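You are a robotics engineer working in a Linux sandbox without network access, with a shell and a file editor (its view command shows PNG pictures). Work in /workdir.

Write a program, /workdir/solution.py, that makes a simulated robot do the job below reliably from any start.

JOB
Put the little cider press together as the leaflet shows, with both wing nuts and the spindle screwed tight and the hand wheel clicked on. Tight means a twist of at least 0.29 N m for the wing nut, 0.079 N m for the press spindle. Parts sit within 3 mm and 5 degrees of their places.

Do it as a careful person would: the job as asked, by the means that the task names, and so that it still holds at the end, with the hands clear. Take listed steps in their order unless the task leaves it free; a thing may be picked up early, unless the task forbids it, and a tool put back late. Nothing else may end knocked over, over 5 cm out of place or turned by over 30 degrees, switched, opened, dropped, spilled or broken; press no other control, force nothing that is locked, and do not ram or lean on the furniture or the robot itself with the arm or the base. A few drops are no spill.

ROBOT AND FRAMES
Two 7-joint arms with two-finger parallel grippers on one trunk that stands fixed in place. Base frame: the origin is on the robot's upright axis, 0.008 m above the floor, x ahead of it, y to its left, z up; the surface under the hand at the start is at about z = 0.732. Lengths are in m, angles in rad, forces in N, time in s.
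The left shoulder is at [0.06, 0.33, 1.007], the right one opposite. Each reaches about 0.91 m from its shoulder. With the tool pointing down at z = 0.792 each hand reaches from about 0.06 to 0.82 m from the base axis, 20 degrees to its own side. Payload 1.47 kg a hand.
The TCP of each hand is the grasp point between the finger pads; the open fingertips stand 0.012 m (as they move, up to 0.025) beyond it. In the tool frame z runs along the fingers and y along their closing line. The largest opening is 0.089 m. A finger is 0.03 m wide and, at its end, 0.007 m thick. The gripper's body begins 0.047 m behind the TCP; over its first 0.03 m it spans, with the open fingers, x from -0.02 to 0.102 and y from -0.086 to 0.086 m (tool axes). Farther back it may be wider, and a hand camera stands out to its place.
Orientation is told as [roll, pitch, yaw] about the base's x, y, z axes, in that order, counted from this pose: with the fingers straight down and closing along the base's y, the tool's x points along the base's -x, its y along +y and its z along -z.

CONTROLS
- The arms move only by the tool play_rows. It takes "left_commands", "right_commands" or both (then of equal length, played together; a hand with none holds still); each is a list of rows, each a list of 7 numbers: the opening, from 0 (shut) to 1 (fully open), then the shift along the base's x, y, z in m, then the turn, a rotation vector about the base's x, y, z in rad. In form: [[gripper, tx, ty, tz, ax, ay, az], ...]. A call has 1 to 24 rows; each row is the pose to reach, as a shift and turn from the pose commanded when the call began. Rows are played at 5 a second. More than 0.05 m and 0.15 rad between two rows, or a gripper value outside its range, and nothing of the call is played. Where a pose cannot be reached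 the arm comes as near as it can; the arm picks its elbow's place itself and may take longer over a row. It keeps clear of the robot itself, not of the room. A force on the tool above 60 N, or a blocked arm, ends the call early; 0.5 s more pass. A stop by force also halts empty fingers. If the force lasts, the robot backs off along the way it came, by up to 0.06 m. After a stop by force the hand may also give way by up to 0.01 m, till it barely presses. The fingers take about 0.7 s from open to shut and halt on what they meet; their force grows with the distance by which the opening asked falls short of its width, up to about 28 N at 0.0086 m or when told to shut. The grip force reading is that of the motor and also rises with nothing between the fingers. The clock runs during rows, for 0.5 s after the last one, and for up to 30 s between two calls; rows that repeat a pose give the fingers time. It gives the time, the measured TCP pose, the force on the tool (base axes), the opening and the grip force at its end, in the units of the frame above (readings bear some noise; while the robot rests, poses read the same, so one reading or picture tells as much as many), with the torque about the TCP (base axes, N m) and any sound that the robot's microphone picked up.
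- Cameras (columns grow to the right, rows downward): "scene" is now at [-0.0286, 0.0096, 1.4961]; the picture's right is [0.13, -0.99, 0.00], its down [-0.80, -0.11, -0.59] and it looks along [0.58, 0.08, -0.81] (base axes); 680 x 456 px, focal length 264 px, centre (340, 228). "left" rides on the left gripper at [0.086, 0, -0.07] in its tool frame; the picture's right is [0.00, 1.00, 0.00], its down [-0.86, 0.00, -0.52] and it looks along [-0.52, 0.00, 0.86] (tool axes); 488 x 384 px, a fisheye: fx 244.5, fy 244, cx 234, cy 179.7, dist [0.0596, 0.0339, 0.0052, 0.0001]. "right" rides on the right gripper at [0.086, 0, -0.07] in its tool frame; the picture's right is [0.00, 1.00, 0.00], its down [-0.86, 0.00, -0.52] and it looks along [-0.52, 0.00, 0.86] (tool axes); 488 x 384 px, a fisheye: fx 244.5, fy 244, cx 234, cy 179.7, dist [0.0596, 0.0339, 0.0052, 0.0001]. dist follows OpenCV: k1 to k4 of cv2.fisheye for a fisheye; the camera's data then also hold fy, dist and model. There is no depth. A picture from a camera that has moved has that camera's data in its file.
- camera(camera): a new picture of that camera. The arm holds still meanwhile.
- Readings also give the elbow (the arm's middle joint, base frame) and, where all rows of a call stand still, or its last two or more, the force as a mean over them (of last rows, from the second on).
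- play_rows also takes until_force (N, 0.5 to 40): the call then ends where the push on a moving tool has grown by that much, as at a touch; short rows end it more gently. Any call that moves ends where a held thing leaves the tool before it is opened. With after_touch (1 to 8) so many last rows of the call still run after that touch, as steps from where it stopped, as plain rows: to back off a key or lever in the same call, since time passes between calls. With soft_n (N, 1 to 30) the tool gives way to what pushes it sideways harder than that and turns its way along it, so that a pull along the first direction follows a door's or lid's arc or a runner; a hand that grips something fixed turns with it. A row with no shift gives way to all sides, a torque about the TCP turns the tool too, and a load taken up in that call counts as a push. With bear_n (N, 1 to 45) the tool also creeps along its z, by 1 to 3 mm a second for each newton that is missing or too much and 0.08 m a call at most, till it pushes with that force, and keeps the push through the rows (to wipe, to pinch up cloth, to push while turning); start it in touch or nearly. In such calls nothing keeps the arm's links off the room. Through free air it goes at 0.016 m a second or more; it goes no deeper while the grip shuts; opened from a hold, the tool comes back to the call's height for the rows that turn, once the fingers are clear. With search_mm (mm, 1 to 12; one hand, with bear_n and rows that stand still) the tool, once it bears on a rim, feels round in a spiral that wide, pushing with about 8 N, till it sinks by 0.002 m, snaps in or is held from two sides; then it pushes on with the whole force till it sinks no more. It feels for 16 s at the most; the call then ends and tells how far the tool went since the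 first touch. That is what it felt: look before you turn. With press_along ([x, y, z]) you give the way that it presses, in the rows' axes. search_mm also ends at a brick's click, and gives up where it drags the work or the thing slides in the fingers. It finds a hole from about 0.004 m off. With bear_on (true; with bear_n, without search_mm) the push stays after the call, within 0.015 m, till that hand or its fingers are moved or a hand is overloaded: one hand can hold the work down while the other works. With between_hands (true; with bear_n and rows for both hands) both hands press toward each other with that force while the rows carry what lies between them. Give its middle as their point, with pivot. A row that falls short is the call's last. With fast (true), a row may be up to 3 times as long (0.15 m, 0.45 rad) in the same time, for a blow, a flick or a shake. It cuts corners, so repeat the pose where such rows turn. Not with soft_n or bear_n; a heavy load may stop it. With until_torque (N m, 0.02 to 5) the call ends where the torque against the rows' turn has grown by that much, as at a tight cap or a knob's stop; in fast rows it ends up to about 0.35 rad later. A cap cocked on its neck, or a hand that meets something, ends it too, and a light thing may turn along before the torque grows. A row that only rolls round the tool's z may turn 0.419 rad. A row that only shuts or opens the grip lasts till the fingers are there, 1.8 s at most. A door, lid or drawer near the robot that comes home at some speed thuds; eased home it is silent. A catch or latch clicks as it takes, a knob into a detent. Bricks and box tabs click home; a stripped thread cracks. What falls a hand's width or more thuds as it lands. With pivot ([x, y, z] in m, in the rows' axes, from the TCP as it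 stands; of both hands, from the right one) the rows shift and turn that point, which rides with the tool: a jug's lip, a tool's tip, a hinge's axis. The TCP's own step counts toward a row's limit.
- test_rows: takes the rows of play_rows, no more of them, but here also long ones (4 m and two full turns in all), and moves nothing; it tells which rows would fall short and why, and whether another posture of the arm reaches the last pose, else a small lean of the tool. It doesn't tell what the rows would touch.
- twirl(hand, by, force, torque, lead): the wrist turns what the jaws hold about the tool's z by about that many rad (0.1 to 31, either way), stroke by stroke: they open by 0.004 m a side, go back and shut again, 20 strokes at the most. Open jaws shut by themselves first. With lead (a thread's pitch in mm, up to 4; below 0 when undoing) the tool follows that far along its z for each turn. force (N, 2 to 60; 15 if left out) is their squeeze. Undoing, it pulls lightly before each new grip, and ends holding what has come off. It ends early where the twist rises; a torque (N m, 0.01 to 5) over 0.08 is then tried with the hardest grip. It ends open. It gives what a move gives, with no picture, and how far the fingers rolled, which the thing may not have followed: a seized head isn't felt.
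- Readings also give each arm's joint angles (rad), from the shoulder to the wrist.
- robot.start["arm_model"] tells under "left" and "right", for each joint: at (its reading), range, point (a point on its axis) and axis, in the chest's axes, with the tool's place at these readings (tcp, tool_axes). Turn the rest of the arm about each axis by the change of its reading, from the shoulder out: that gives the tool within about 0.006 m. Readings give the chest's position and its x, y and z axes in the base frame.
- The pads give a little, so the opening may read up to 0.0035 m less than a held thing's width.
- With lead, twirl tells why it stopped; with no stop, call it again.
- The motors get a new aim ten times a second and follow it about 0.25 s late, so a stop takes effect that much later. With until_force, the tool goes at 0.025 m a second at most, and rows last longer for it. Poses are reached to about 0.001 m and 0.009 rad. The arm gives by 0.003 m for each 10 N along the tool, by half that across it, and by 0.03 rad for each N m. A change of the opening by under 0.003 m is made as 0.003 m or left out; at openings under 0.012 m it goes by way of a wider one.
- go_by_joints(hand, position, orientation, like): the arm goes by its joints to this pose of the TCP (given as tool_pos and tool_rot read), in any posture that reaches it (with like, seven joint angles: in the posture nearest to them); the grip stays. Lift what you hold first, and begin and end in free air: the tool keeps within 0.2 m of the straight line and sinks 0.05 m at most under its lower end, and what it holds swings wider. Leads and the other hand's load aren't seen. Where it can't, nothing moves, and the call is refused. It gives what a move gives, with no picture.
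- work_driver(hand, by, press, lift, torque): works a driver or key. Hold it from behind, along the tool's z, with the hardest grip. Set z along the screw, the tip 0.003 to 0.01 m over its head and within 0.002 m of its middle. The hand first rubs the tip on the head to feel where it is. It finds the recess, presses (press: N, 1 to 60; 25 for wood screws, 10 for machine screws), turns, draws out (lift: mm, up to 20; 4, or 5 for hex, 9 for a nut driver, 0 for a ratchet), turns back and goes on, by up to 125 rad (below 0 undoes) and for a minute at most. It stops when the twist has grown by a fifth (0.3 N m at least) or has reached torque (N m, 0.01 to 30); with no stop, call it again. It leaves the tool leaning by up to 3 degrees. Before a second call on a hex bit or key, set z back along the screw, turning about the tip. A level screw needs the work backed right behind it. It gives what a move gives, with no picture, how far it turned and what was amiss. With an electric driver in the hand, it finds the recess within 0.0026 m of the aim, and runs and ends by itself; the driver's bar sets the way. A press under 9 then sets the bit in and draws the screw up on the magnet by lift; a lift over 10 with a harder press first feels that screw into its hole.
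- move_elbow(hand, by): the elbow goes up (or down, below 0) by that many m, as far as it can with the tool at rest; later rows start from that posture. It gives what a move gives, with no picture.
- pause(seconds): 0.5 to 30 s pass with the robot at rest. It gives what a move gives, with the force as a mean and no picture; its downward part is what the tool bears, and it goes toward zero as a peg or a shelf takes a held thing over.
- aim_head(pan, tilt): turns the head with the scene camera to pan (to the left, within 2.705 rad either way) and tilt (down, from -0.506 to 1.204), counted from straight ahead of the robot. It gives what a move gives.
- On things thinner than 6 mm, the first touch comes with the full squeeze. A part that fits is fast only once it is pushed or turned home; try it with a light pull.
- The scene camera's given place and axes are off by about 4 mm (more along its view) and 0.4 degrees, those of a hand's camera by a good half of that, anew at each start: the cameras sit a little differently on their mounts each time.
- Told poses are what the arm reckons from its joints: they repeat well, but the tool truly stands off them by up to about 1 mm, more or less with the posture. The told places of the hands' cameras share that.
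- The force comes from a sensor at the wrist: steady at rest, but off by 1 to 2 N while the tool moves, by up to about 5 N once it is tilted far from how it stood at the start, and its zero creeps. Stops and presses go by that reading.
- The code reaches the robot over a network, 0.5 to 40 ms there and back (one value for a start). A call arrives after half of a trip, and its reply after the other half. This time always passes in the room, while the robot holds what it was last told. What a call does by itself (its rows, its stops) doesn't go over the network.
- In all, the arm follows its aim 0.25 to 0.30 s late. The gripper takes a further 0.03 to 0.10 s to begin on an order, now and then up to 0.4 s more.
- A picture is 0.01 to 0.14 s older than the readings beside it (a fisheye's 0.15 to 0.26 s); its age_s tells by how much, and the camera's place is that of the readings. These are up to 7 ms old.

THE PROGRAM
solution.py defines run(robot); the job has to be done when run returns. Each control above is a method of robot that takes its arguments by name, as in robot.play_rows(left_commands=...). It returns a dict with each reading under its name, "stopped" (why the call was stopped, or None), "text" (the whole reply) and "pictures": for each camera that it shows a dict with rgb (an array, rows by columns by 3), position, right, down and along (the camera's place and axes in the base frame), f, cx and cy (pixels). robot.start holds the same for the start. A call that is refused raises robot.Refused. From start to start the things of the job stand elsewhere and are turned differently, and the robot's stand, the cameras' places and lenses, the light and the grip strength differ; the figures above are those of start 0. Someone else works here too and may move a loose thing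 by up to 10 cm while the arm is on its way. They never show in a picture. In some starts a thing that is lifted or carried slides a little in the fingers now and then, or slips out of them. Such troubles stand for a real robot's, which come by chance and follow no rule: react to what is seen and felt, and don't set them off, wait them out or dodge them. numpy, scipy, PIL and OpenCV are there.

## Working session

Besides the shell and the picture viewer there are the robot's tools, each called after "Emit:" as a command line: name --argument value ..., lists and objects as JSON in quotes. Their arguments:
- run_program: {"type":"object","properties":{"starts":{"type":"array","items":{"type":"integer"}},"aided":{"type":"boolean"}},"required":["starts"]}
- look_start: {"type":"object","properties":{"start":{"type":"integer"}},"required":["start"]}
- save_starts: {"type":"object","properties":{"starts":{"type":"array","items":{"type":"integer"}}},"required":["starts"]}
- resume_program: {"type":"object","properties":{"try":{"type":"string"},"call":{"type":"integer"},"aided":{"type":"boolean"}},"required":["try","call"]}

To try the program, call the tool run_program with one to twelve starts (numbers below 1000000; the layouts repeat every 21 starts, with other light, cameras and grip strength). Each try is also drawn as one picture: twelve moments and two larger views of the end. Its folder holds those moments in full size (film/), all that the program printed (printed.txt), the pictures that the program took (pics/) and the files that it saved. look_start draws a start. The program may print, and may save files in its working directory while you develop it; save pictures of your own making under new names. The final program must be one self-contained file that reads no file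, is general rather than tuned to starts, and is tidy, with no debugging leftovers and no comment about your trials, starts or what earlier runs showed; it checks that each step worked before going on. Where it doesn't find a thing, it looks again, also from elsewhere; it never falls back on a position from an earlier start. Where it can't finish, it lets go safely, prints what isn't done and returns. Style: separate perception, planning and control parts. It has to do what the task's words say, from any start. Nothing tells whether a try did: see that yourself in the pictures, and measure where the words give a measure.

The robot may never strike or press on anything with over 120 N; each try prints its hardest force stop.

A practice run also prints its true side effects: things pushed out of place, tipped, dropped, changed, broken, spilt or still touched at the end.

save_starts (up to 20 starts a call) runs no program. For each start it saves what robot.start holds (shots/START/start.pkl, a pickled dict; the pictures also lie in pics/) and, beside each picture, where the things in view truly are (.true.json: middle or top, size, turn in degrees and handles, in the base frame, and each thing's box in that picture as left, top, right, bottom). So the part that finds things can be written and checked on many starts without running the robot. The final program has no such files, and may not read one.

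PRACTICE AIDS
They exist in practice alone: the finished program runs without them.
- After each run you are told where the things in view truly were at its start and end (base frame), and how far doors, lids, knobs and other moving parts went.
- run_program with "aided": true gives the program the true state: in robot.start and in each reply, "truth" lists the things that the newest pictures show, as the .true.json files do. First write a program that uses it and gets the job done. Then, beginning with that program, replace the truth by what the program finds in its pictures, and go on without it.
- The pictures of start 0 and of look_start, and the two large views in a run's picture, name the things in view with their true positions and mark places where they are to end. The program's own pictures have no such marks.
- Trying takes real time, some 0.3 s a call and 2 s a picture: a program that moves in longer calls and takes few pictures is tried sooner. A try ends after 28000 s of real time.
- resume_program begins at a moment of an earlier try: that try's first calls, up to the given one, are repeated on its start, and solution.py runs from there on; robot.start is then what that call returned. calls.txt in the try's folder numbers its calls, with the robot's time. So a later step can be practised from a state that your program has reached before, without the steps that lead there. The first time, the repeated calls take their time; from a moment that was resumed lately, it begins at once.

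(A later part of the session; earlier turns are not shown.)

```bash
cd /workdir && ls src dev runs && cat runs/008_start0/printed.txt && cat runs/008_start0/calls.txt
```

```text
dev:
base0.py
build.py
cam.py
dbg.py
e1.py
kin.py
lib.py
m_fing.py
m_pan.py
m_parts.py
rect.py
show.py
survey_prog.py
t.py

runs:
002_start1
003_start0
004_start0
005_start0
006_start0
007_start0
007_start1
007_start10
007_start11
007_start2
007_start3
007_start4
007_start5
007_start6
007_start7
007_start8
007_start9
008_start0

src:
10_geometry.py
20_shapes.py
30_models.py
40_view.py
45_fit.py
60_kinematics.py
70_control.py
[ 0.4  -0.33  1.62 -3.2   2.64 -2.5 ] 0.7656836037112397 [[0.999993, 0.002497, 0.002647, 0.000395], [-0.002505, 0.999992, 0.003197, -0.000332], [-0.002639, -0.003203, 0.999991, 0.001621], [0.0, 0.0, 0.0, 1.0]]
beam [ 382.66 -213.9   733.32] x [-862.  507.    0.] z [   0.    0. 1000.] sup 0.82 n 169
#20 gripped p [ 382.9 -213.9  760. ] F [-0.6  0.5 -0.5] T [-0.03 -0.01  0.04] w 30.0 gf 27.5
#23 lifted p [ 383.3 -213.2  860.2] F [ 0.  -0.2 -3.9] T [0.03 0.   0.  ] w 30.0 gf 28.2
in hand [ 382.85 -213.38  833.52] x [-864.  503.   23.] z [  17.  -16. 1000.] sup 0.80 n 87
 exp [ 383.1  -213.13  833.52] x [-863.  505.    0.] z [  -2.   -3. 1000.] 
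pan [581.11 100.76 732.03] x [  78. -997.    0.] z [   0.    0. 1000.] sup 0.74 n 498
[[0.078273, 0.996932, 0.0, 0.581114], [-0.996932, 0.078273, 0.0, 0.100763], [0.0, 0.0, 1.0, 0.732028], [0.0, 0.0, 0.0, 1.0]]
in hand [509.67 -12.05 976.6 ] x [999. -33.  -9.] z [   9.    5. 1000.] sup 0.68 n 90
 exp [509.95 -12.12 977.42] x [999. -35.  -2.] z [   2.    5. 1000.] 
#32 above p [ 509.8  -12.1 1004.1] F [ 0.1  0.5 -3.5] T [-0.08  0.01  0.  ] w 30.0 gf 27.8
#37 down p [ 509.   -10.9 1002.2] F [ 0.1  0.4 -3.8] T [-0.07  0.01  0.  ] w 30.0 gf 27.8
62.672671902147535
1 2.6 s play_rows
2 3.5 s play_rows
3 3.5 s camera
4 7.2 s play_rows
5 8.2 s play_rows
6 8.2 s camera
7 12.9 s play_rows
8 13.9 s play_rows
9 13.9 s camera
10 16.8 s play_rows
11 18.2 s play_rows
12 19.1 s play_rows
13 19.1 s camera
14 20.9 s play_rows
15 21.8 s play_rows
16 22.9 s play_rows
17 23.9 s play_rows
18 24.8 s play_rows
19 25.8 s play_rows
20 27.5 s play_rows
21 29.4 s play_rows
22 30.4 s play_rows
23 30.4 s camera
24 31.9 s play_rows
25 39.2 s play_rows
26 40.0 s play_rows
27 40.9 s play_rows
28 40.9 s camera
29 41.7 s play_rows
30 42.4 s play_rows
31 43.2 s play_rows
32 43.9 s play_rows
33 43.9 s camera
34 44.9 s play_rows
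35 45.8 s play_rows
36 46.7 s play_rows
37 47.7 s play_rows
38 48.6 s play_rows
39 48.6 s camera
```

```bash
cd /workdir && cat src/10_geometry.py src/20_shapes.py src/30_models.py
```

```text
"""Puts the little cider press together.

Sections: geometry, models of the parts, perception, planning, control, and the job itself.
Lengths are in m and angles in rad; a pose is a 4 x 4 matrix in the robot's base frame.
"""
import copy
import functools
import itertools
import math

import cv2
import numpy as np
from scipy import ndimage
from scipy.spatial.transform import Rotation

MM = 0.001
PI = math.pi
X, Y, Z = np.eye(3)


class Trouble(Exception):
    """A step did not work out; whoever catches it may try again."""


# ======================================================================================
# Geometry
# ======================================================================================

def norm(v):
    return float(np.linalg.norm(v))


def unit(v):
    v = np.asarray(v, float)
    return v / np.maximum(np.linalg.norm(v, axis=-1, keepdims=True), 1e-12)


def wrap(angle, period=2 * PI):
    return (angle + period / 2) % period - period / 2


def rotation(vector):
    """Matrix of a rotation vector."""
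    angle = math.sqrt(vector[0] ** 2 + vector[1] ** 2 + vector[2] ** 2)
    if angle < 1e-12:
        return np.eye(3)
    x, y, z = vector[0] / angle, vector[1] / angle, vector[2] / angle
    cross = np.array([[0, -z, y], [z, 0, -x], [-y, x, 0]])
    return np.eye(3) + math.sin(angle) * cross + (1 - math.cos(angle)) * cross @ cross


def rotation_vector(matrix):
    return Rotation.from_matrix(matrix[:3, :3]).as_rotvec()


def pose(position=(0, 0, 0), axes=None):
    result = np.eye(4)
    result[:3, 3] = position
    if axes is not None:
        result[:3, :3] = axes
    return result


def shift(x=0.0, y=0.0, z=0.0):
    return pose((x, y, z))


def turn(axis, angle):
    return pose(axes=rotation(np.asarray(axis) * angle))


def flat(position, yaw=0.0):
    """Level pose with the given heading."""
    return pose(position, rotation(Z * yaw))


def inverse(frame):
    return pose(-frame[:3, :3].T @ frame[:3, 3], frame[:3, :3].T)


def carry(frame, points):
    return np.asarray(points) @ frame[:3, :3].T + frame[:3, 3]


def moved(frame, offset):
    return pose(frame[:3, 3] + offset, frame[:3, :3])


def raised(frame, height):
    return moved(frame, Z * height)


def nudged(frame, twist):
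    """The pose shifted by twist[:3] and turned about its origin by twist[3:], in the outer axes."""
    return pose(frame[:3, 3] + twist[:3], rotation(twist[3:]) @ frame[:3, :3])


def difference(start, end):
    """The twist that nudges start onto end."""
    return np.concatenate([end[:3, 3] - start[:3, 3], rotation_vector(end[:3, :3] @ start[:3, :3].T)])


def heading(vector):
    return math.atan2(vector[1], vector[0])


def bearing(angle):
    return np.array([math.cos(angle), math.sin(angle), 0.0])


def angle_between(a, b):
    return math.acos(float(np.clip(unit(a) @ unit(b), -1, 1)))


def aligned(frame, direction):
    """The pose turned about its origin the shortest way that lays its z along the direction."""
    axis = np.cross(frame[:3, 2], direction)
    axis = unit(axis) if norm(axis) > 1e-9 else frame[:3, 0]
    return nudged(frame, np.concatenate([np.zeros(3), axis * angle_between(frame[:3, 2], direction)]))


def tool_pose(position, yaw=0.0, lean=0.0):
    """Tool pointing down; a positive lean tips its body away from the side that bears the camera."""
    return pose(position, rotation(Z * yaw) @ rotation(Y * lean) @ np.diag([-1.0, 1.0, -1.0]))


class Shape:
    """A rigid thing: sample points on its edges and the convex solids that can hide them.

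    A sample with a radius lies on the axis of a cylinder and stands for a point of its outline.
    """

    def __init__(self, spacing=2 * MM):
        self.spacing = spacing
        self.points = np.zeros((0, 3))
        self.tangents = np.zeros((0, 3))
        self.radii = np.zeros(0)
        self.solids = []
        self.hulls = []

    def _add(self, points, tangents, radius=0.0):
        self.points = np.vstack([self.points, points])
        self.tangents = np.vstack([self.tangents, np.broadcast_to(tangents, points.shape)])
        self.radii = np.concatenate([self.radii, np.full(len(points), radius)])
        return self

    def line(self, start, end, radius=0.0, trim=0.8 * MM, count=None):
        start, end = np.asarray(start, float), np.asarray(end, float)
        along, length = unit(end - start), norm(end - start) - 2 * trim
        count = count or max(1, round(length / self.spacing))
        steps = trim + (np.arange(count) + 0.5) / count * length
        return self._add(start + steps[:, None] * along, along, radius)

    def loop(self, corners, z):
        corners = [(*corner, z) for corner in corners]
        for start, end in zip(corners, corners[1:] + corners[:1]):
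            self.line(start, end)
        return self

    def circle(self, radius, z, x=0.0, y=0.0):
        count = max(10, round(2 * PI * radius / self.spacing))
        angles = (np.arange(count) + 0.5) * 2 * PI / count
        cos, sin, zero = np.cos(angles), np.sin(angles), np.zeros(count)
        return self._add(np.stack([x + radius * cos, y + radius * sin, zero + z], 1), np.stack([-sin, cos, zero], 1))

    def solid(self, corners, low, high):
        """An upright prism over a convex, anticlockwise polygon; it hides but shows no edges."""
        corners = np.asarray(corners, float)
        sides = np.roll(corners, -1, 0) - corners
        normals = unit(np.stack([sides[:, 1], -sides[:, 0], 0 * sides[:, 0]], 1))
        offsets = np.sum(normals[:, :2] * corners, 1)
        self.solids.append((np.vstack([normals, Z, -Z]), np.concatenate([offsets, [high, -low]])))
        self.hulls.append(np.array([(x, y, z) for z in (low, high) for x, y in corners]))
        return self

    def prism(self, corners, low, high, foot=True):
        self.loop(corners, high)
        if foot:
            self.loop(corners, low)
        if high - low > 6 * MM:
            for corner in corners:
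                self.line((*corner, low), (*corner, high))
        return self.solid(corners, low, high)

    def cylinder(self, radius, low, high, x=0.0, y=0.0, foot=True, top=True):
        for z in [low] * foot + [high] * top:
            self.circle(radius, z, x, y)
        for side in (-1, 1):
            self.line((x, y, low), (x, y, high), side * radius)
        return self.solid(polygon(radius, 12) + (x, y), low, high)

    def join(self, other, frame=np.eye(4), edges=True):
        """Adds another shape at the given pose, with its edges or only as something that hides."""
        if edges:
            self.points = np.vstack([self.points, carry(frame, other.points)])
            self.tangents = np.vstack([self.tangents, other.tangents @ frame[:3, :3].T])
            self.radii = np.concatenate([self.radii, other.radii])
        for normals, offsets in other.solids:
            normals = normals @ frame[:3, :3].T
            self.solids.append((normals, offsets + normals @ frame[:3, 3]))
        self.hulls += [carry(frame, hull) for hull in other.hulls]
        return self

    def seen_from(self, eye):
        """The sample points, those of the cylinders moved to where the eye sees their outline."""
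        sight = eye - self.points
        sight -= self.tangents * np.sum(sight * self.tangents, 1, keepdims=True)
        ratio = np.abs(self.radii) / np.maximum(np.linalg.norm(sight, axis=1), np.abs(self.radii) + 1e-9)
        sight = unit(sight)
        sideways = np.cross(self.tangents, sight) * (self.radii * np.sqrt(1 - ratio ** 2))[:, None]
        return self.points + sideways + sight * (np.abs(self.radii) * ratio)[:, None]

    def hides(self, points, eye, margin=-0.2 * MM):
        """Tells for each point whether a solid, grown by the margin, stands between it and the eye."""
        hidden = np.zeros(len(points), bool)
        for normals, offsets in self.solids:
            room = offsets + margin - points @ normals.T
            rate = (eye - points) @ normals.T
            rate = np.where(np.abs(rate) < 1e-12, 1e-12, rate)
            crossing = room / rate
            enters = np.where(rate < 0, crossing, 0).max(1)
            leaves = np.where(rate > 0, crossing, 1).min(1)
            hidden |= np.maximum(enters, 0) < np.minimum(leaves, 1)
        return hidden


def polygon(radius, corners, phase=0.0):
    angles = phase + np.arange(corners) * 2 * PI / corners
    return radius * np.stack([np.cos(angles), np.sin(angles)], 1)


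def rectangle(length, width, x=0.0, y=0.0):
    return np.array([(-1, -1), (1, -1), (1, 1), (-1, 1)]) * (length / 2, width / 2) + (x, y)


# ======================================================================================
# Models of the hand and of the parts
# ======================================================================================

FULL_OPENING = 0.089


def fingertip(opening):
    """How far the fingertips stand beyond the TCP; they swing out on an arc as the hand shuts."""
    return -0.0303 + math.sqrt(0.055 ** 2 - (opening / 2 - 0.009) ** 2)


def hand_boxes(opening):
    """Boxes (low corner, high corner) in the tool frame that cover the hand; the pads come first."""
    half, tip = opening / 2, fingertip(opening)
    knuckle = 0.056 + 0.72 * half
    finger = [((-0.015, half, tip - 0.044), (0.015, half + 0.007, tip)),
              ((-0.009, half + 0.007, tip - 0.044), (0.009, half + 0.014, tip - 0.009)),
              ((-0.014, half + 0.002, tip - 0.06), (0.014, half + 0.02, tip - 0.038)),
              ((-0.013, half + 0.006, tip - 0.08), (0.013, knuckle, tip - 0.052))]
    boxes = []
    for (x0, y0, z0), (x1, y1, z1) in finger:
        boxes += [((x0, y0, z0), (x1, y1, z1)), ((x0, -y1, z0), (x1, -y0, z1))]
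    boxes += [((-0.022, -0.05, -0.062), (0.022, 0.05, -0.04)),
              ((-0.029, -0.053, -0.1), (0.029, 0.053, -0.062)),
              ((-0.04, -0.053, -0.18), (0.04, 0.053, -0.1)),
              ((-0.059, -0.018, -0.152), (-0.03, 0.018, -0.098)),
              ((-0.05, -0.05, -0.29), (0.05, 0.05, -0.18)),
              ((0.03, -0.008, -0.13), (0.085, 0.008, -0.085)),
              ((0.072, -0.014, -0.102), (0.111, 0.014, -0.062))]
    return np.array(boxes)


@functools.lru_cache(maxsize=64)
def hand_shape(opening):
    """The hand as something that hides a part of its own camera's picture."""
    shape = Shape()
    for low, high in hand_boxes(opening)[:10]:
        shape.solid(rectangle(*(high - low)[:2], *(high + low)[:2] / 2), low[2], high[2])
    return shape


def finger_outline(opening):
    """The edges of the open fingers that their own camera sees against the table."""
    half, tip, shape = opening / 2, fingertip(opening), Shape(1.5 * MM)
    for side in (-1, 1):
        shape.line((0.015, side * (half + 0.0073), tip - 0.014), (0.015, side * (half + 0.0073), tip - 0.003))
        shape.line((0.015, side * (half + 0.002), tip - 0.0015), (0.015, side * (half + 0.0065), tip - 0.0015), count=4)
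        shape.line((-0.011, side * (half + 0.00085), tip), (0.011, side * (half + 0.00085), tip))
        shape.line((-0.015, side * (half + 0.00036), tip - 0.032), (-0.015, side * (half + 0.00036), tip - 0.005))
    return shape


# The pan's origin is on the table under its middle, and its x runs through both posts.
PAN_RADIUS, PAN_FLOOR, RING_TOP = 0.125, 0.030, 0.046
SLOT_RADIUS, POST_OFFSET, SHOULDER, POST_TOP = 0.066, 0.104, 0.180, 0.212
SLOTS = [turn(Z, PI / 12 + k * PI / 6) @ shift(SLOT_RADIUS, 0, PAN_FLOOR) for k in range(12)]


def pan_shape():
    shape, segment = Shape(7 * MM), Shape(4 * MM)
    segment.loop(rectangle(0.0099, 0.0261), 0.0154)
    for x in (-0.01, 0.01):
        segment.line((x, -0.013, 0.0154), (x, 0.013, 0.0154))
    for slot in SLOTS:
        shape.join(segment, slot)
    shape.circle(PAN_RADIUS, 0.0447).circle(0.1203, 0.0447)
    shape.spacing = 4 * MM
    for x in (-POST_OFFSET, POST_OFFSET):
        shape.cylinder(0.0079, 0.06, SHOULDER, x, foot=False).solid(polygon(0.012, 8) + (x, 0), PAN_FLOOR, 0.06)
        shape.cylinder(0.004, SHOULDER + 0.002, POST_TOP - 0.004, x, foot=False, top=False)
    return shape


def nut_shape():
    """Origin in the middle of the underside, z along the thread, x through both wings."""
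    wing = np.array([(8.7, 2.4), (17.0, 3.7), (23.2, 14.3), (22.2, 23.1), (13.8, 23.2), (8.3, 13.9)]) * MM
    shape = Shape(1.6 * MM).cylinder(0.009, 0, NUT_HUB)
    for angle in (0, PI):
        shape.join(Shape(1.6 * MM).prism(wing, -0.002, 0.002), turn(Z, angle) @ turn(X, PI / 2))
    return shape


def spindle_shape():
    """Origin under the collar, z toward the peg that takes the wheel."""
    shape = Shape(1.6 * MM).cylinder(COLLAR_RADIUS, 0, COLLAR_HEIGHT)
    shape.cylinder(0.0044, COLLAR_HEIGHT, PEG_TOP, foot=False)
    return shape.cylinder(0.0047, -THREAD_LENGTH, 0, top=False)


def beam_shape():
    shape = Shape(4 * MM).prism(rectangle(0.24, BEAM_WIDTH), 0, BEAM_HEIGHT)
    shape.spacing = 2 * MM
    shape.circle(0.0061, BEAM_HEIGHT)
    return shape.circle(0.0042, BEAM_HEIGHT, -POST_OFFSET).circle(0.0042, BEAM_HEIGHT, POST_OFFSET)


def board_shape():
    """The wooden board with the block in which the spindle can stand; origin under the block's hole."""
    shape = Shape(5 * MM).prism(rectangle(0.15, 0.12, -0.045, -0.030), 0, BOARD_HEIGHT, foot=False)
    shape.spacing = 3 * MM
    return shape.prism(rectangle(0.05, 0.05), BOARD_HEIGHT, BLOCK_TOP).circle(0.0063, BLOCK_TOP)


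STAVE_THICKNESS, STAVE_WIDTH, STAVE_LENGTH = 0.010, 0.026, 0.100
HOOP_RADIUS, HOOP_INSIDE, HOOP_HEIGHT = 0.0765, 0.062, 0.020
DISC_RADIUS, PLATE_HEIGHT, RAM_HEIGHT = 0.0536, 0.020, 0.118
BEAM_WIDTH, BEAM_HEIGHT = 0.030, 0.017
NUT_HUB, NUT_SPAN = 0.0124, 0.0464
COLLAR_RADIUS, COLLAR_HEIGHT, PEG_TOP, THREAD_LENGTH = 0.0138, 0.016, 0.030, 0.031
WHEEL_RADIUS, WHEEL_HEIGHT = 0.0275, 0.016
BOARD_HEIGHT, BLOCK_TOP = 0.0085, 0.046

PAN, NUT, SPINDLE, BEAM, BOARD = pan_shape(), nut_shape(), spindle_shape(), beam_shape(), board_shape()
STAVE = Shape(3 * MM).prism(rectangle(STAVE_THICKNESS, STAVE_WIDTH), 0, STAVE_LENGTH)
HOOP = Shape(4 * MM).cylinder(HOOP_RADIUS, 0, HOOP_HEIGHT).circle(HOOP_INSIDE, HOOP_HEIGHT)
PLATE = (Shape(4 * MM).circle(DISC_RADIUS, 0.005).solid(polygon(DISC_RADIUS, 16), 0, 0.005)
         .join(Shape().cylinder(0.008, 0.005, PLATE_HEIGHT)))
RAM = (Shape(3.5 * MM).cylinder(DISC_RADIUS, 0, 0.0184).cylinder(0.0194, 0.0184, 0.0237)
       .cylinder(0.0125, 0.0237, RAM_HEIGHT, foot=False))
WHEEL = Shape().cylinder(WHEEL_RADIUS, 0, WHEEL_HEIGHT).circle(0.0215, WHEEL_HEIGHT).circle(0.012, 0.0198)
```

```bash
cd /workdir && cat src/40_view.py src/45_fit.py src/60_kinematics.py src/70_control.py dev/e1.py dev/dbg.py dev/lib.py dev/build.py
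```

```text
class View:
    """A picture with the camera that took it; tool and opening tell where the fingers were."""

    def __init__(self, picture, correction=np.eye(4), tool=None, opening=None):
        axes = np.array([picture["right"], picture["down"], picture["along"]], float).T
        self.frame = pose(picture["position"], Rotation.from_matrix(axes).as_matrix()) @ correction
        self.focal = np.array([picture["f"], picture.get("fy", picture["f"])])
        self.centre = np.array([picture["cx"], picture["cy"]])
        self.fisheye = np.array(picture["dist"]) if picture.get("model") == "fisheye" else None
        self.tool, self.opening = tool, opening
        self.rgb = cv2.GaussianBlur(picture["rgb"].astype(np.float32), (0, 0), 0.5)

    @property
    def eye(self):
        return self.frame[:3, 3]

    def project(self, points, frame=None):
        frame = self.frame if frame is None else frame
        local = (np.asarray(points) - frame[:3, 3]) @ frame[:3, :3]
        if self.fisheye is None:
            return local[..., :2] / np.maximum(local[..., 2:], 1e-3) * self.focal + self.centre
        radius = np.maximum(np.hypot(local[..., 0], local[..., 1]), 1e-12)
        scale = self._bend(np.arctan2(radius, local[..., 2])) / radius
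        return local[..., :2] * scale[..., None] * self.focal + self.centre

    def _bend(self, angle):
        k, square = self.fisheye, angle * angle
        return angle * (1 + square * (k[0] + square * (k[1] + square * (k[2] + square * k[3]))))

    def with_camera(self, frame):
        other = copy.copy(self)
        other.frame = frame
        return other

    def shows(self, points, behind_hand=False):
        """Tells which points lie in the picture and are not behind the hand that bears the camera."""
        pixels = self.project(points)
        height, width = self.rgb.shape[:2]
        shown = np.all((pixels > 4) & (pixels < (width - 5, height - 5)), axis=-1)
        if self.tool is not None and not behind_hand:
            to_tool = inverse(self.tool)
            shown &= ~hand_shape(self.opening).hides(carry(to_tool, points), carry(to_tool, self.eye), 1.2 * MM)
        return shown

    def sample(self, image, pixels):
        pixels = pixels.astype(np.float32)
        return cv2.remap(image, pixels[..., 0], pixels[..., 1], cv2.INTER_CUBIC, borderMode=cv2.BORDER_REPLICATE)


    def edges_near(self, points, tangents, reach):
        """Looks across each model edge, up to reach pixels far, for the likeliest edge in the picture.

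        Returns the pixels found, the directions in which it looked and a weight from 0 to 1 for each.
        """
        if not len(points):
            return np.zeros((0, 2)), np.zeros((0, 2)), np.zeros(0)
        pixels = self.project(points)
        along = unit(self.project(points + tangents * 0.2 * MM) - pixels)
        across = np.stack([-along[:, 1], along[:, 0]], 1)
        steps = np.arange(-reach - 1, reach + 1.01, 0.5)
        line = pixels[:, None] + steps[None, :, None] * across[:, None]
        rows = [self.sample(self.rgb, line + side * along[:, None]) for side in (-1.0, 0.0, 1.0)]
        profile = sum(rows) / 3
        light = np.sqrt(profile[:, 1:-1].mean(2) + 15) / 10
        slope = np.linalg.norm(profile[:, 2:] - profile[:, :-2], axis=2) / light
        drift = np.linalg.norm(rows[2] - rows[0], axis=2)[:, 1:-1] / 2 / light
        before, middle, after = slope[:, :-2], slope[:, 1:-1], slope[:, 2:]
        strength = np.maximum(middle - 1.2 * drift[:, 1:-1] - 1.0, 0) * (middle >= before) * (middle > after)
        merit = strength / (strength + 12) * np.exp(-(steps[2:-2] / reach) ** 2 * 1.5)
        index = np.arange(len(points)), merit.argmax(1)
        curve = np.minimum(before[index] - 2 * middle[index] + after[index], -1e-6)
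        offset = steps[2:-2][index[1]] + 0.25 * np.clip((before[index] - after[index]) / curve, -1, 1)
        return pixels + offset[:, None] * across, across, strength[index] ** 2 / (strength[index] ** 2 + 16)


class Sighting:
    """The edges of one shape as they were found in one picture."""

    def __init__(self, view, shape, frame, camera, reach, own_hand=False):
        eye = carry(inverse(frame), camera[:3, 3])
        points = shape.seen_from(eye)
        looking = view.with_camera(camera)
        shown = ~shape.hides(points, eye) & looking.shows(carry(frame, points), behind_hand=own_hand)
        self.view, self.points = view, points[shown]
        self.pixels, self.across, self.weights = looking.edges_near(
            carry(frame, self.points), shape.tangents[shown] @ frame[:3, :3].T, reach)

    def misses(self, frame, camera):
        return np.sum((self.pixels - self.view.project(carry(frame, self.points), camera)) * self.across, 1)


def adjust(views, shapes, arrange, spread, reaches, own_hand=()):
    """Finds the unknowns that lay the shapes' edges onto those in the pictures.

    arrange(unknowns) gives a (shape pose, camera pose) for each view. The unknowns start at zero and
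    are expected to stay within their spread. Returns them with the share of the edges that were
    confirmed and the number of edge points in sight.
    """
    spread = np.asarray(spread, float)
    free = np.nonzero(spread > 0)[0]
    unknowns = np.zeros(len(spread))
    support, count = 0.0, 0
    for reach in reaches:
        sightings = [Sighting(view, shape, *places, reach, i in own_hand)
                     for i, (view, shape, places) in enumerate(zip(views, shapes, arrange(unknowns)))]

        def misses(values):
            return np.concatenate([seen.misses(*places) for seen, places in zip(sightings, arrange(values))])

        errors, weights = misses(unknowns), np.concatenate([seen.weights for seen in sightings])
        count = len(errors)
        if count < 8:
            return unknowns, 0.0, count
        slopes = np.stack([(errors - misses(unknowns + 1e-5 * np.eye(len(spread))[i])) / 1e-5 for i in free], 1)
        step, stiffness = np.zeros(len(free)), 1 / spread[free] ** 2
        for tolerance in np.array([3, 2, 1.4, 1, 1]) * max(0.45, reach / 5):
            trust = 0.5 * weights / (1 + ((errors - slopes @ step) / tolerance) ** 2)
            step = np.linalg.solve(slopes.T @ (slopes * trust[:, None]) + np.diag(stiffness),
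                                   slopes.T @ (trust * errors) - stiffness * unknowns[free])
        unknowns[free] += step
        support = float(np.mean(weights * np.exp(-((errors - slopes @ step) / 0.9) ** 2)))
    return unknowns, support, count


class Fit:
    """A pose found in pictures, with the share of the model's edges that the pictures confirm."""

    def __init__(self, frame, support, count):
        self.frame, self.support, self.count = frame, support, count


def fit_pose(views, shape, guess, spread, reaches=(6, 4, 3, 2, 1.5)):
    """Refines a pose; spread says how far it may shift along and turn about its own three axes."""
    def arrange(twist):
        frame = guess @ nudged(np.eye(4), twist)
        return [(frame, view.frame) for view in views]

    twist, support, count = adjust(views, [shape] * len(views), arrange, spread, reaches)
    return Fit(guess @ nudged(np.eye(4), twist), support, count)


def calibrate(views, pan):
    """Finds how a hand camera really sits, from pictures that show the open fingers and the pan."""
    def arrange(values):
        cameras = [view.frame @ nudged(np.eye(4), values[:6]) for view in views]
        frame = nudged(pan, np.array([*values[6:9], 0, 0, values[9]]))
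        slack = values[10:].reshape(-1, 3)
        return ([(view.tool, camera) for view, camera in zip(views, cameras)]
                + [(moved(frame, offset), camera) for offset, camera in zip(slack, cameras)])

    count = len(views)
    spread = [3 * MM] * 3 + [0.004] * 3 + [6 * MM] * 3 + [0.03] + [0.35 * MM] * 3 * count
    shapes = [finger_outline(view.opening) for view in views] + [PAN] * count
    values, support, _ = adjust(views * 2, shapes, arrange, spread, (12, 9, 6, 4, 3, 2, 1.5), range(count))
    return nudged(np.eye(4), values[:6]), support


class Kinematics:
    """Foresees the joint angles of one arm, taking its elbow to stay above the line from shoulder to wrist."""

    def __init__(self, start, side):
        model = start["arm_model"][side]
        chest = pose(start["chest position"], np.array(start["chest axes"]).T)
        self.reference = np.array(model["at"])
        self.limits = np.array(model["range"])
        self.points = carry(chest, model["point"])
        self.axes = unit(np.array(model["axis"]) @ chest[:3, :3].T)
        self.tool = chest @ pose(model["tcp"], Rotation.from_matrix(np.array(model["tool_axes"]).T).as_matrix())
        self.shoulder = self.points[0]

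    def _forward(self, angles):
        """Tool poses and joint axes (points and directions) for a list of postures."""
        frames = np.tile(np.eye(4), (len(angles), 1, 1))
        points, axes = [], []
        for i in range(7):
            points.append(frames[:, :3, :3] @ self.points[i] + frames[:, :3, 3])
            axes.append(frames[:, :3, :3] @ self.axes[i])
            link = np.tile(np.eye(4), (len(angles), 1, 1))
            link[:, :3, :3] = Rotation.from_rotvec(np.outer(angles[:, i] - self.reference[i], self.axes[i])).as_matrix()
            link[:, :3, 3] = self.points[i] - link[:, :3, :3] @ self.points[i]
            frames = frames @ link
        return frames @ self.tool, np.stack(points, 1), np.stack(axes, 1)

    def postures(self, goals):
        """Joint angles for a list of tool poses, and whether each is reached with room to spare."""
        goals = np.asarray(goals)
        wrists = goals[:, :3, 3] - 0.24 * goals[:, :3, 2] - self.shoulder
        angles = np.tile([0.0, 0.1, 0.0, 1.7, 0.0, 1.2, 0.0], (len(goals), 1))
        angles[:, 0] = np.arctan2(wrists[:, 1], wrists[:, 0]) * np.sign(self.axes[0, 2])
        frames, _, axes = self._forward(angles)
        angles[:, 6] = np.arctan2(np.sum(np.cross(frames[:, :3, 0], goals[:, :3, 0]) * axes[:, 6], 1),
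                                  np.sum(frames[:, :3, 0] * goals[:, :3, 0], 1))
        joints = [0, 1, 3, 4, 5, 6]
        for _ in range(16):
            frames, points, axes = self._forward(angles)
            turns = Rotation.from_matrix(goals[:, :3, :3] @ frames[:, :3, :3].transpose(0, 2, 1)).as_rotvec()
            errors = np.hstack([goals[:, :3, 3] - frames[:, :3, 3], 0.3 * turns])
            if np.abs(errors).max() < 1e-4:
                break
            effects = np.concatenate([np.cross(axes, frames[:, None, :3, 3] - points), 0.3 * axes], 2)[:, joints]
            step = np.linalg.solve(effects @ effects.transpose(0, 2, 1) + 1e-4 * np.eye(6),
                                   effects @ errors[..., None])[..., 0]
            angles[:, joints] += step * np.minimum(1, 0.5 / np.maximum(np.abs(step).max(1, keepdims=True), 1e-9))
            angles[:, 3] = np.maximum(angles[:, 3], 0.45)
        angles[:, 6] = wrap(angles[:, 6])
        inside = np.all((angles > self.limits[:, 0] + 0.2) & (angles < self.limits[:, 1] - 0.2), 1)
        unstrained = (angles[:, 3] > 0.62) & (angles[:, 3] < 2.8) & (angles[:, 5] > 0.25) & (np.abs(angles[:, 4]) < 1.9)
        return angles, (np.abs(errors).max(1) < 1e-3) & inside & unstrained

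    def reaches(self, goals):
        return self.postures(goals)[1]

    def follows(self, path):
        """Tells whether the arm can run through the poses without a joint coming to its end."""
        angles, reached = self.postures(path)
        return bool(reached[2:].all() and np.abs(np.diff(angles, axis=0)).max(initial=0) < 1.0)


# ======================================================================================
# Control
# ======================================================================================

def straight(start, end, step=0.04, angle=0.13):
    """Poses along the straight way from start to end, without the start itself."""
    twist = difference(start, end)
    count = max(1, math.ceil(max(norm(twist[:3]) / step, norm(twist[3:]) / angle)))
    return [nudged(start, twist * (i + 1) / count) for i in range(count)]


class Arm:
    """One arm with its hand and camera."""

    def __init__(self, robot, side, readings):
        self.robot, self.side, self.readings = robot, side, readings
        self.kinematics = Kinematics(robot.start, side)
        self.asked = self.opening
        self.correction = np.eye(4)
        self.settled = False

    def _reading(self, name):
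        return self.readings[f"{self.side}_{name}"]

    @property
    def pose(self):
        axes = Rotation.from_euler("xyz", self._reading("tool_rot")).as_matrix() @ np.diag([-1.0, 1.0, -1.0])
        return pose(self._reading("tool_pos"), axes)

    @property
    def opening(self):
        return self._reading("grip_width")

    @property
    def force(self):
        return np.array(self._reading("wrist_force"))

    @property
    def torque(self):
        return np.array(self._reading("torque"))

    def call(self, control, **arguments):
        try:
            reply = getattr(self.robot, control)(**arguments)
        except self.robot.Refused as refusal:
            raise Trouble(f"{control} was refused: {refusal}") from refusal
        self.readings.update({name: value for name, value in reply.items() if name != "pictures"})
        return reply

    def play(self, poses, **options):
        """Runs through the poses and returns the last reply; a stop ends the run early."""
        grip = float(np.clip(self.asked / FULL_OPENING, 0, 1))
        reference = self.pose
        for first in range(0, len(poses), 24):
            chunk = poses[first:first + 24]
            rows = [[grip, *map(float, difference(reference, goal))] for goal in chunk]
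            reply = self.call("play_rows", **{f"{self.side}_commands": rows}, **options)
            reference = chunk[-1]
            if reply["stopped"]:
                break
        self.settled = len(poses) > 1 and np.allclose(poses[-1], poses[-2]) and not reply["stopped"]
        return reply

    def move(self, goal, step=0.04, angle=0.13, **options):
        return self.play(straight(self.pose, goal, step, angle), **options)

    def rest(self, rows=2, **options):
        return self.play([self.pose] * rows, **options)

    def grip(self, opening):
        """Asks for an opening, waits for the fingers and returns the opening that they reached."""
        self.asked = opening
        self.rest(4)
        return self.opening

    def settle_at(self, goal, point=(0, 0, 0)):
        """Closes in on the goal until the given point of the tool is there as exactly as the arm allows."""
        for _ in range(4):
            self.play(straight(self.pose, goal, 0.02) + [goal])
            if (norm(carry(self.pose, point) - carry(goal, point)) < 0.3 * MM
                    and norm(difference(self.pose, goal)[3:]) < 0.005):
                break

    def look(self):
        if not self.settled:
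            self.rest(2)
        picture = self.call("camera", camera=self.side)["pictures"][self.side]
        return View(picture, self.correction, self.pose, self.opening)


def swing(a, p, yaw0, yaw1, lean0=0, lean1=0):
    p0=a.pose[:3,3]; n=int(max(abs(yaw1-yaw0)+abs(lean1-lean0),norm(np.array(p)-p0)*3.3)/.12)+1
    a.play([tool_pose(p0+(np.array(p)-p0)*t, yaw0+(yaw1-yaw0)*t, lean0+(lean1-lean0)*t) for t in np.arange(1,n+1)/n])
def run(robot):
    R=Arm(robot,'right',dict(robot.start)); vs=[]
    swing(R,[.5,0,1.02],0,-1.0,0,.1); vs.append(R.look())
    swing(R,[.52,.05,1.02],-1,-2.5,.1,.4); vs.append(R.look())
    swing(R,[.56,.07,1.02],-2.5,-4.6,.4,0); vs.append(R.look())
    pan=flat([.5815,.101,.732],np.radians(-85))
    R.correction,q=calibrate(vs,pan); print(difference(np.eye(4),R.correction)*1000,q, repr(R.correction.round(6).tolist()))
    yaw=np.arctan2(-.51,.86)-PI
    swing(R,[.38,-.214,1.0],-4.6,yaw); R.move(tool_pose([.3825,-.214,.85],yaw)); v=R.look()
    b=fit_pose([v],BEAM,flat([.3825,-.214,.732],yaw),[.005,.005,.002,0,0,.05]); show('beam',b)
    yaw=heading(b.frame[:3,0]); R.grip(.05)
    g=tool_pose(b.frame[:3,3]+[0,0,.027],yaw); R.move(raised(g,.02)); R.settle_at(g); R.grip(0); say(R,'gripped'); hold=inverse(R.pose)@b.frame
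    R.move(raised(g,.1)); v=R.look(); say(R,'lifted')
    f=fit_pose([v],BEAM,v.tool@hold,[.003,.001,.002,.02,.05,.01]); show('in hand',f); show(' exp',v.tool@hold)
    R.move(raised(g,.27)); y2=np.radians(-85); swing(R,[.5815,.101,.99],yaw,y2); v=R.look()
    hid=Shape().join(PAN).join(BEAM,inverse(pan)@v.tool@hold,False)
    p=fit_pose([v],hid,pan,[.003,.003,.002,0,0,.03]); show('pan',p); print(repr(p.frame.round(6).tolist()))
    f=fit_pose([v],BEAM,v.tool@hold,[.003,.001,.001,.01,.03,.01]); show('in hand',f); show(' exp',v.tool@hold); hold=inverse(v.tool)@f.frame
    goal=p.frame@shift(0,0,SHOULDER)@inverse(hold)
    R.settle_at(raised(goal,.036)); say(R,'above'); R.look()
    r=R.move(raised(goal,-.004),step=.002,until_force=5); say(R,'down'); print((R.pose[2,3]-goal[2,3])*1000)
    R.look()
import pickle as _pk
np.set_printoptions(precision=2, suppress=True, linewidth=170)
_call, _look = Arm.call, Arm.look
_count = [0]
def _dbg_call(self, control, **a):
    r = _call(self, control, **a); _count[0] += 1
    notes = [l for l in r["text"].split("\n") if l.split(":")[0] not in r and "joints allow" not in l and l != "taken" and "as much as was asked" not in l]
    for l in notes: print(f"   #{_count[0]} {self.side[0]} !", l[:330])
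    return r
def _dbg_look(self):
    v = _look(self)
    _pk.dump(dict(frame=v.frame, tool=v.tool, opening=v.opening, picture=v.picture, correction=self.correction), open(f"v{_count[0]:04d}{self.side[0]}.pkl", "wb"))
    return v
_init = View.__init__
def _dbg_init(self, picture, *a, **k):
    _init(self, picture, *a, **k); self.picture = picture
View.__init__ = _dbg_init
Arm.call, Arm.look = _dbg_call, _dbg_look
def say(a, tag=""):
    print(f"#{_count[0]}", tag, "p", a.pose[:3, 3] * 1000, "F", a.force, "T", a.torque, "w %.1f" % (a.opening * 1000), "gf", a._reading("grip_force"))
def show(tag, f):
    fr = getattr(f, "frame", f)
    print(tag, fr[:3, 3] * 1000, "x", (fr[:3, 0] * 1000).round(), "z", (fr[:3, 2] * 1000).round(), "" if fr is f else "sup %.2f n %d" % (f.support, f.count))
import sys,pickle,glob,os,json,time; sys.path.insert(0,'/workdir/dev')
import build
open('/workdir/tmp/sol_mod.py','w').write(build.source()); sys.path.insert(0,'/workdir/tmp')
from sol_mod import *
from rect import tile
np.set_printoptions(precision=2,suppress=True,linewidth=170)
def rpy_pose(p,r): return pose(p,Rotation.from_euler('xyz',r).as_matrix()@np.diag([-1.,1,-1]))
NOM=pose((0.086,0,-0.07),np.array([[0,1,0],[-.8566,0,-.516],[-.516,0,.8566]]).T)
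def load(f,corr=np.eye(4),opening=None):
    d=pickle.load(open(f,'rb')); r=d.get('read',{}); tool=None; op=None; h=None
    if d.get('model')=='fisheye':
        if 'left_tool_pos' in r:
            h='left' if norm(d['position']-np.array(r['left_tool_pos']))<.13 and abs(norm(d['position']-np.array(r['left_tool_pos']))-.111)<abs(norm(d['position']-np.array(r['right_tool_pos']))-.111) else 'right'
            tool=rpy_pose(r[h+'_tool_pos'],r[h+'_tool_rot']); op=r[h+'_grip_width']
        else:
            tool=View(d).frame@inverse(NOM); op=0.0888
    v=View(d,corr,tool,op if opening is None else opening); v.d=d; v.hand=h; return v
def draw(v,shape,frame,sc=3,pad=12,gam=.65,box=None,extra=()):
    P=shape.seen_from(carry(inverse(frame),v.eye)); ok=~shape.hides(P,carry(inverse(frame),v.eye)); W=carry(frame,P); ok&=v.shows(W)
    uv=v.project(W[ok])
    H,Wd=v.rgb.shape[:2]
    if box is None: box=[int(max(0,uv[:,0].min()-pad)),int(max(0,uv[:,1].min()-pad)),int(min(Wd,uv[:,0].max()+pad)),int(min(H,uv[:,1].max()+pad))] if len(uv) else [0,0,Wd,H]
    im=(255*(v.d['rgb'][box[1]:box[3],box[0]:box[2],::-1]/255.)**gam).astype(np.uint8)
    if sc>20: sc=sc/max(im.shape[:2])
    im=cv2.resize(im,None,fx=sc,fy=sc,interpolation=cv2.INTER_CUBIC)
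    for p in (uv-box[:2]+.5)*sc-.5: cv2.circle(im,(int(round(p[0]*8)),int(round(p[1]*8))),7,(0,255,0),-1,cv2.LINE_AA,3)
    return im
def bundle(views,model,x0,sig,reaches=(6,4,3,2,2,1.5,1.5),hand=True):
    """model(x)-> (shape, [frame per view], [camera correction per view]); same sample count for all x"""
    x=np.array(x0,float); sig=np.array(sig,float); free=np.nonzero(sig>0)[0]
    def pts(x):
        sh,fr,co=model(x); out=[]
        for i,(v,f,c) in enumerate(zip(views,fr,co)):
            s=sh[i] if isinstance(sh,list) else sh
            cf=v.frame@c; e=carry(inverse(f),cf[:3,3]); P=s.seen_from(e); out.append((s,f,cf,e,P,v.project(carry(f,P),cf)))
        return out
    for reach in reaches:
        base=pts(x); obs=[]
        for v,(s,f,cf,e,P,uv) in zip(views,base):
            old=v.frame; v.frame=cf; W=carry(f,P); ok=~s.hides(P,e)
            t=v.tool
            if not hand: v.tool=None
            ok&=v.shows(W); v.tool=t
            obs.append((ok,*v.edges_near(W[ok],s.tangents[ok]@f[:3,:3].T,reach)) if ok.any() else (ok,np.zeros((0,2)),np.zeros((0,2)),np.zeros(0))); v.frame=old
        def res(b): return np.concatenate([np.sum((o[1]-bb[5][o[0]])*o[2],1) for o,bb in zip(obs,b)])
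        r=res(base); w=np.concatenate([o[3] for o in obs]); J=np.zeros((len(r),len(free)))
        for k,j in enumerate(free):
            y=x.copy(); y[j]+=1e-5; J[:,k]=(r-res(pts(y)))/1e-5
        d=np.zeros(len(free))
        for it in range(6):
            e=r-J@d; ww=w/(1+(e/max(.4,reach/5))**2)*.5
            H=J.T@(J*ww[:,None])+np.diag(1/sig[free]**2); d=np.linalg.solve(H,J.T@(ww*r)-(x-x0)[free]/sig[free]**2)
        x[free]+=d
    e=r-J@d; sd=np.zeros(len(x)); sd[free]=np.sqrt(np.diag(np.linalg.inv(H)))
    return x,sd,(np.mean(w*(abs(e)<1)),np.sqrt(np.average(np.minimum(e*e,1),weights=w)))
def tw(x): return nudged(np.eye(4),np.asarray(x))
def truth(v,name): return [t for t in v.d['truth'] if t['name']==name]
def true_pan(v):
    t=truth(v,'press pan')[0]; a=np.radians(t['yaw']); return flat(np.array([*t['centre'][:2],t['foot_top_z'][0]])+0.0115*bearing(a+PI/2),a)

def mount_fix(vs):
    m=np.mean([inverse(u.tool)@u.frame for u in vs],0); m=pose(m[:3,3],Rotation.from_matrix(m[:3,:3]).as_matrix())
    for v in vs: v.tool=v.frame@inverse(m)
_C={}
def corr(st,hn):
    f='/workdir/tmp/corr.pkl'
    if not _C and os.path.exists(f): _C.update(pickle.load(open(f,'rb')))
    if (st,hn) not in _C:
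        vs=[load(f'/workdir/runs/007_start{st}/{hn}{n}.pkl') for n in range(6)]; mount_fix(vs)
        _C[st,hn]=calibrate(vs[2:],true_pan(vs[0]))[0]; pickle.dump(_C,open(f,'wb'))
    return _C[st,hn]
def sv(st,n): return load(f'/workdir/runs/007_start{st}/{n}.pkl',corr(st,n[0]) if n!='scene' else np.eye(4))
def rays(v,uv):
    from cam import Cam
    c=Cam(v.d); c.p=v.eye; c.R=v.frame[:3,:3]; return c
def lv(f):
    d=pickle.load(open(f,'rb')); v=View(d['picture'],d['correction'],d['tool'],d['opening']); v.d=d['picture']; return v
import glob,sys
def source(): return ''.join(open(f).read() for f in sorted(glob.glob('/workdir/src/*.py'))).rstrip('\n')+'\n'
if __name__=='__main__':
    s=source()
    for f in sys.argv[1:]: s+='\n\n'+open(f).read()
    open('/workdir/solution.py','w').write(s)
    compile(s,'solution.py','exec')
```

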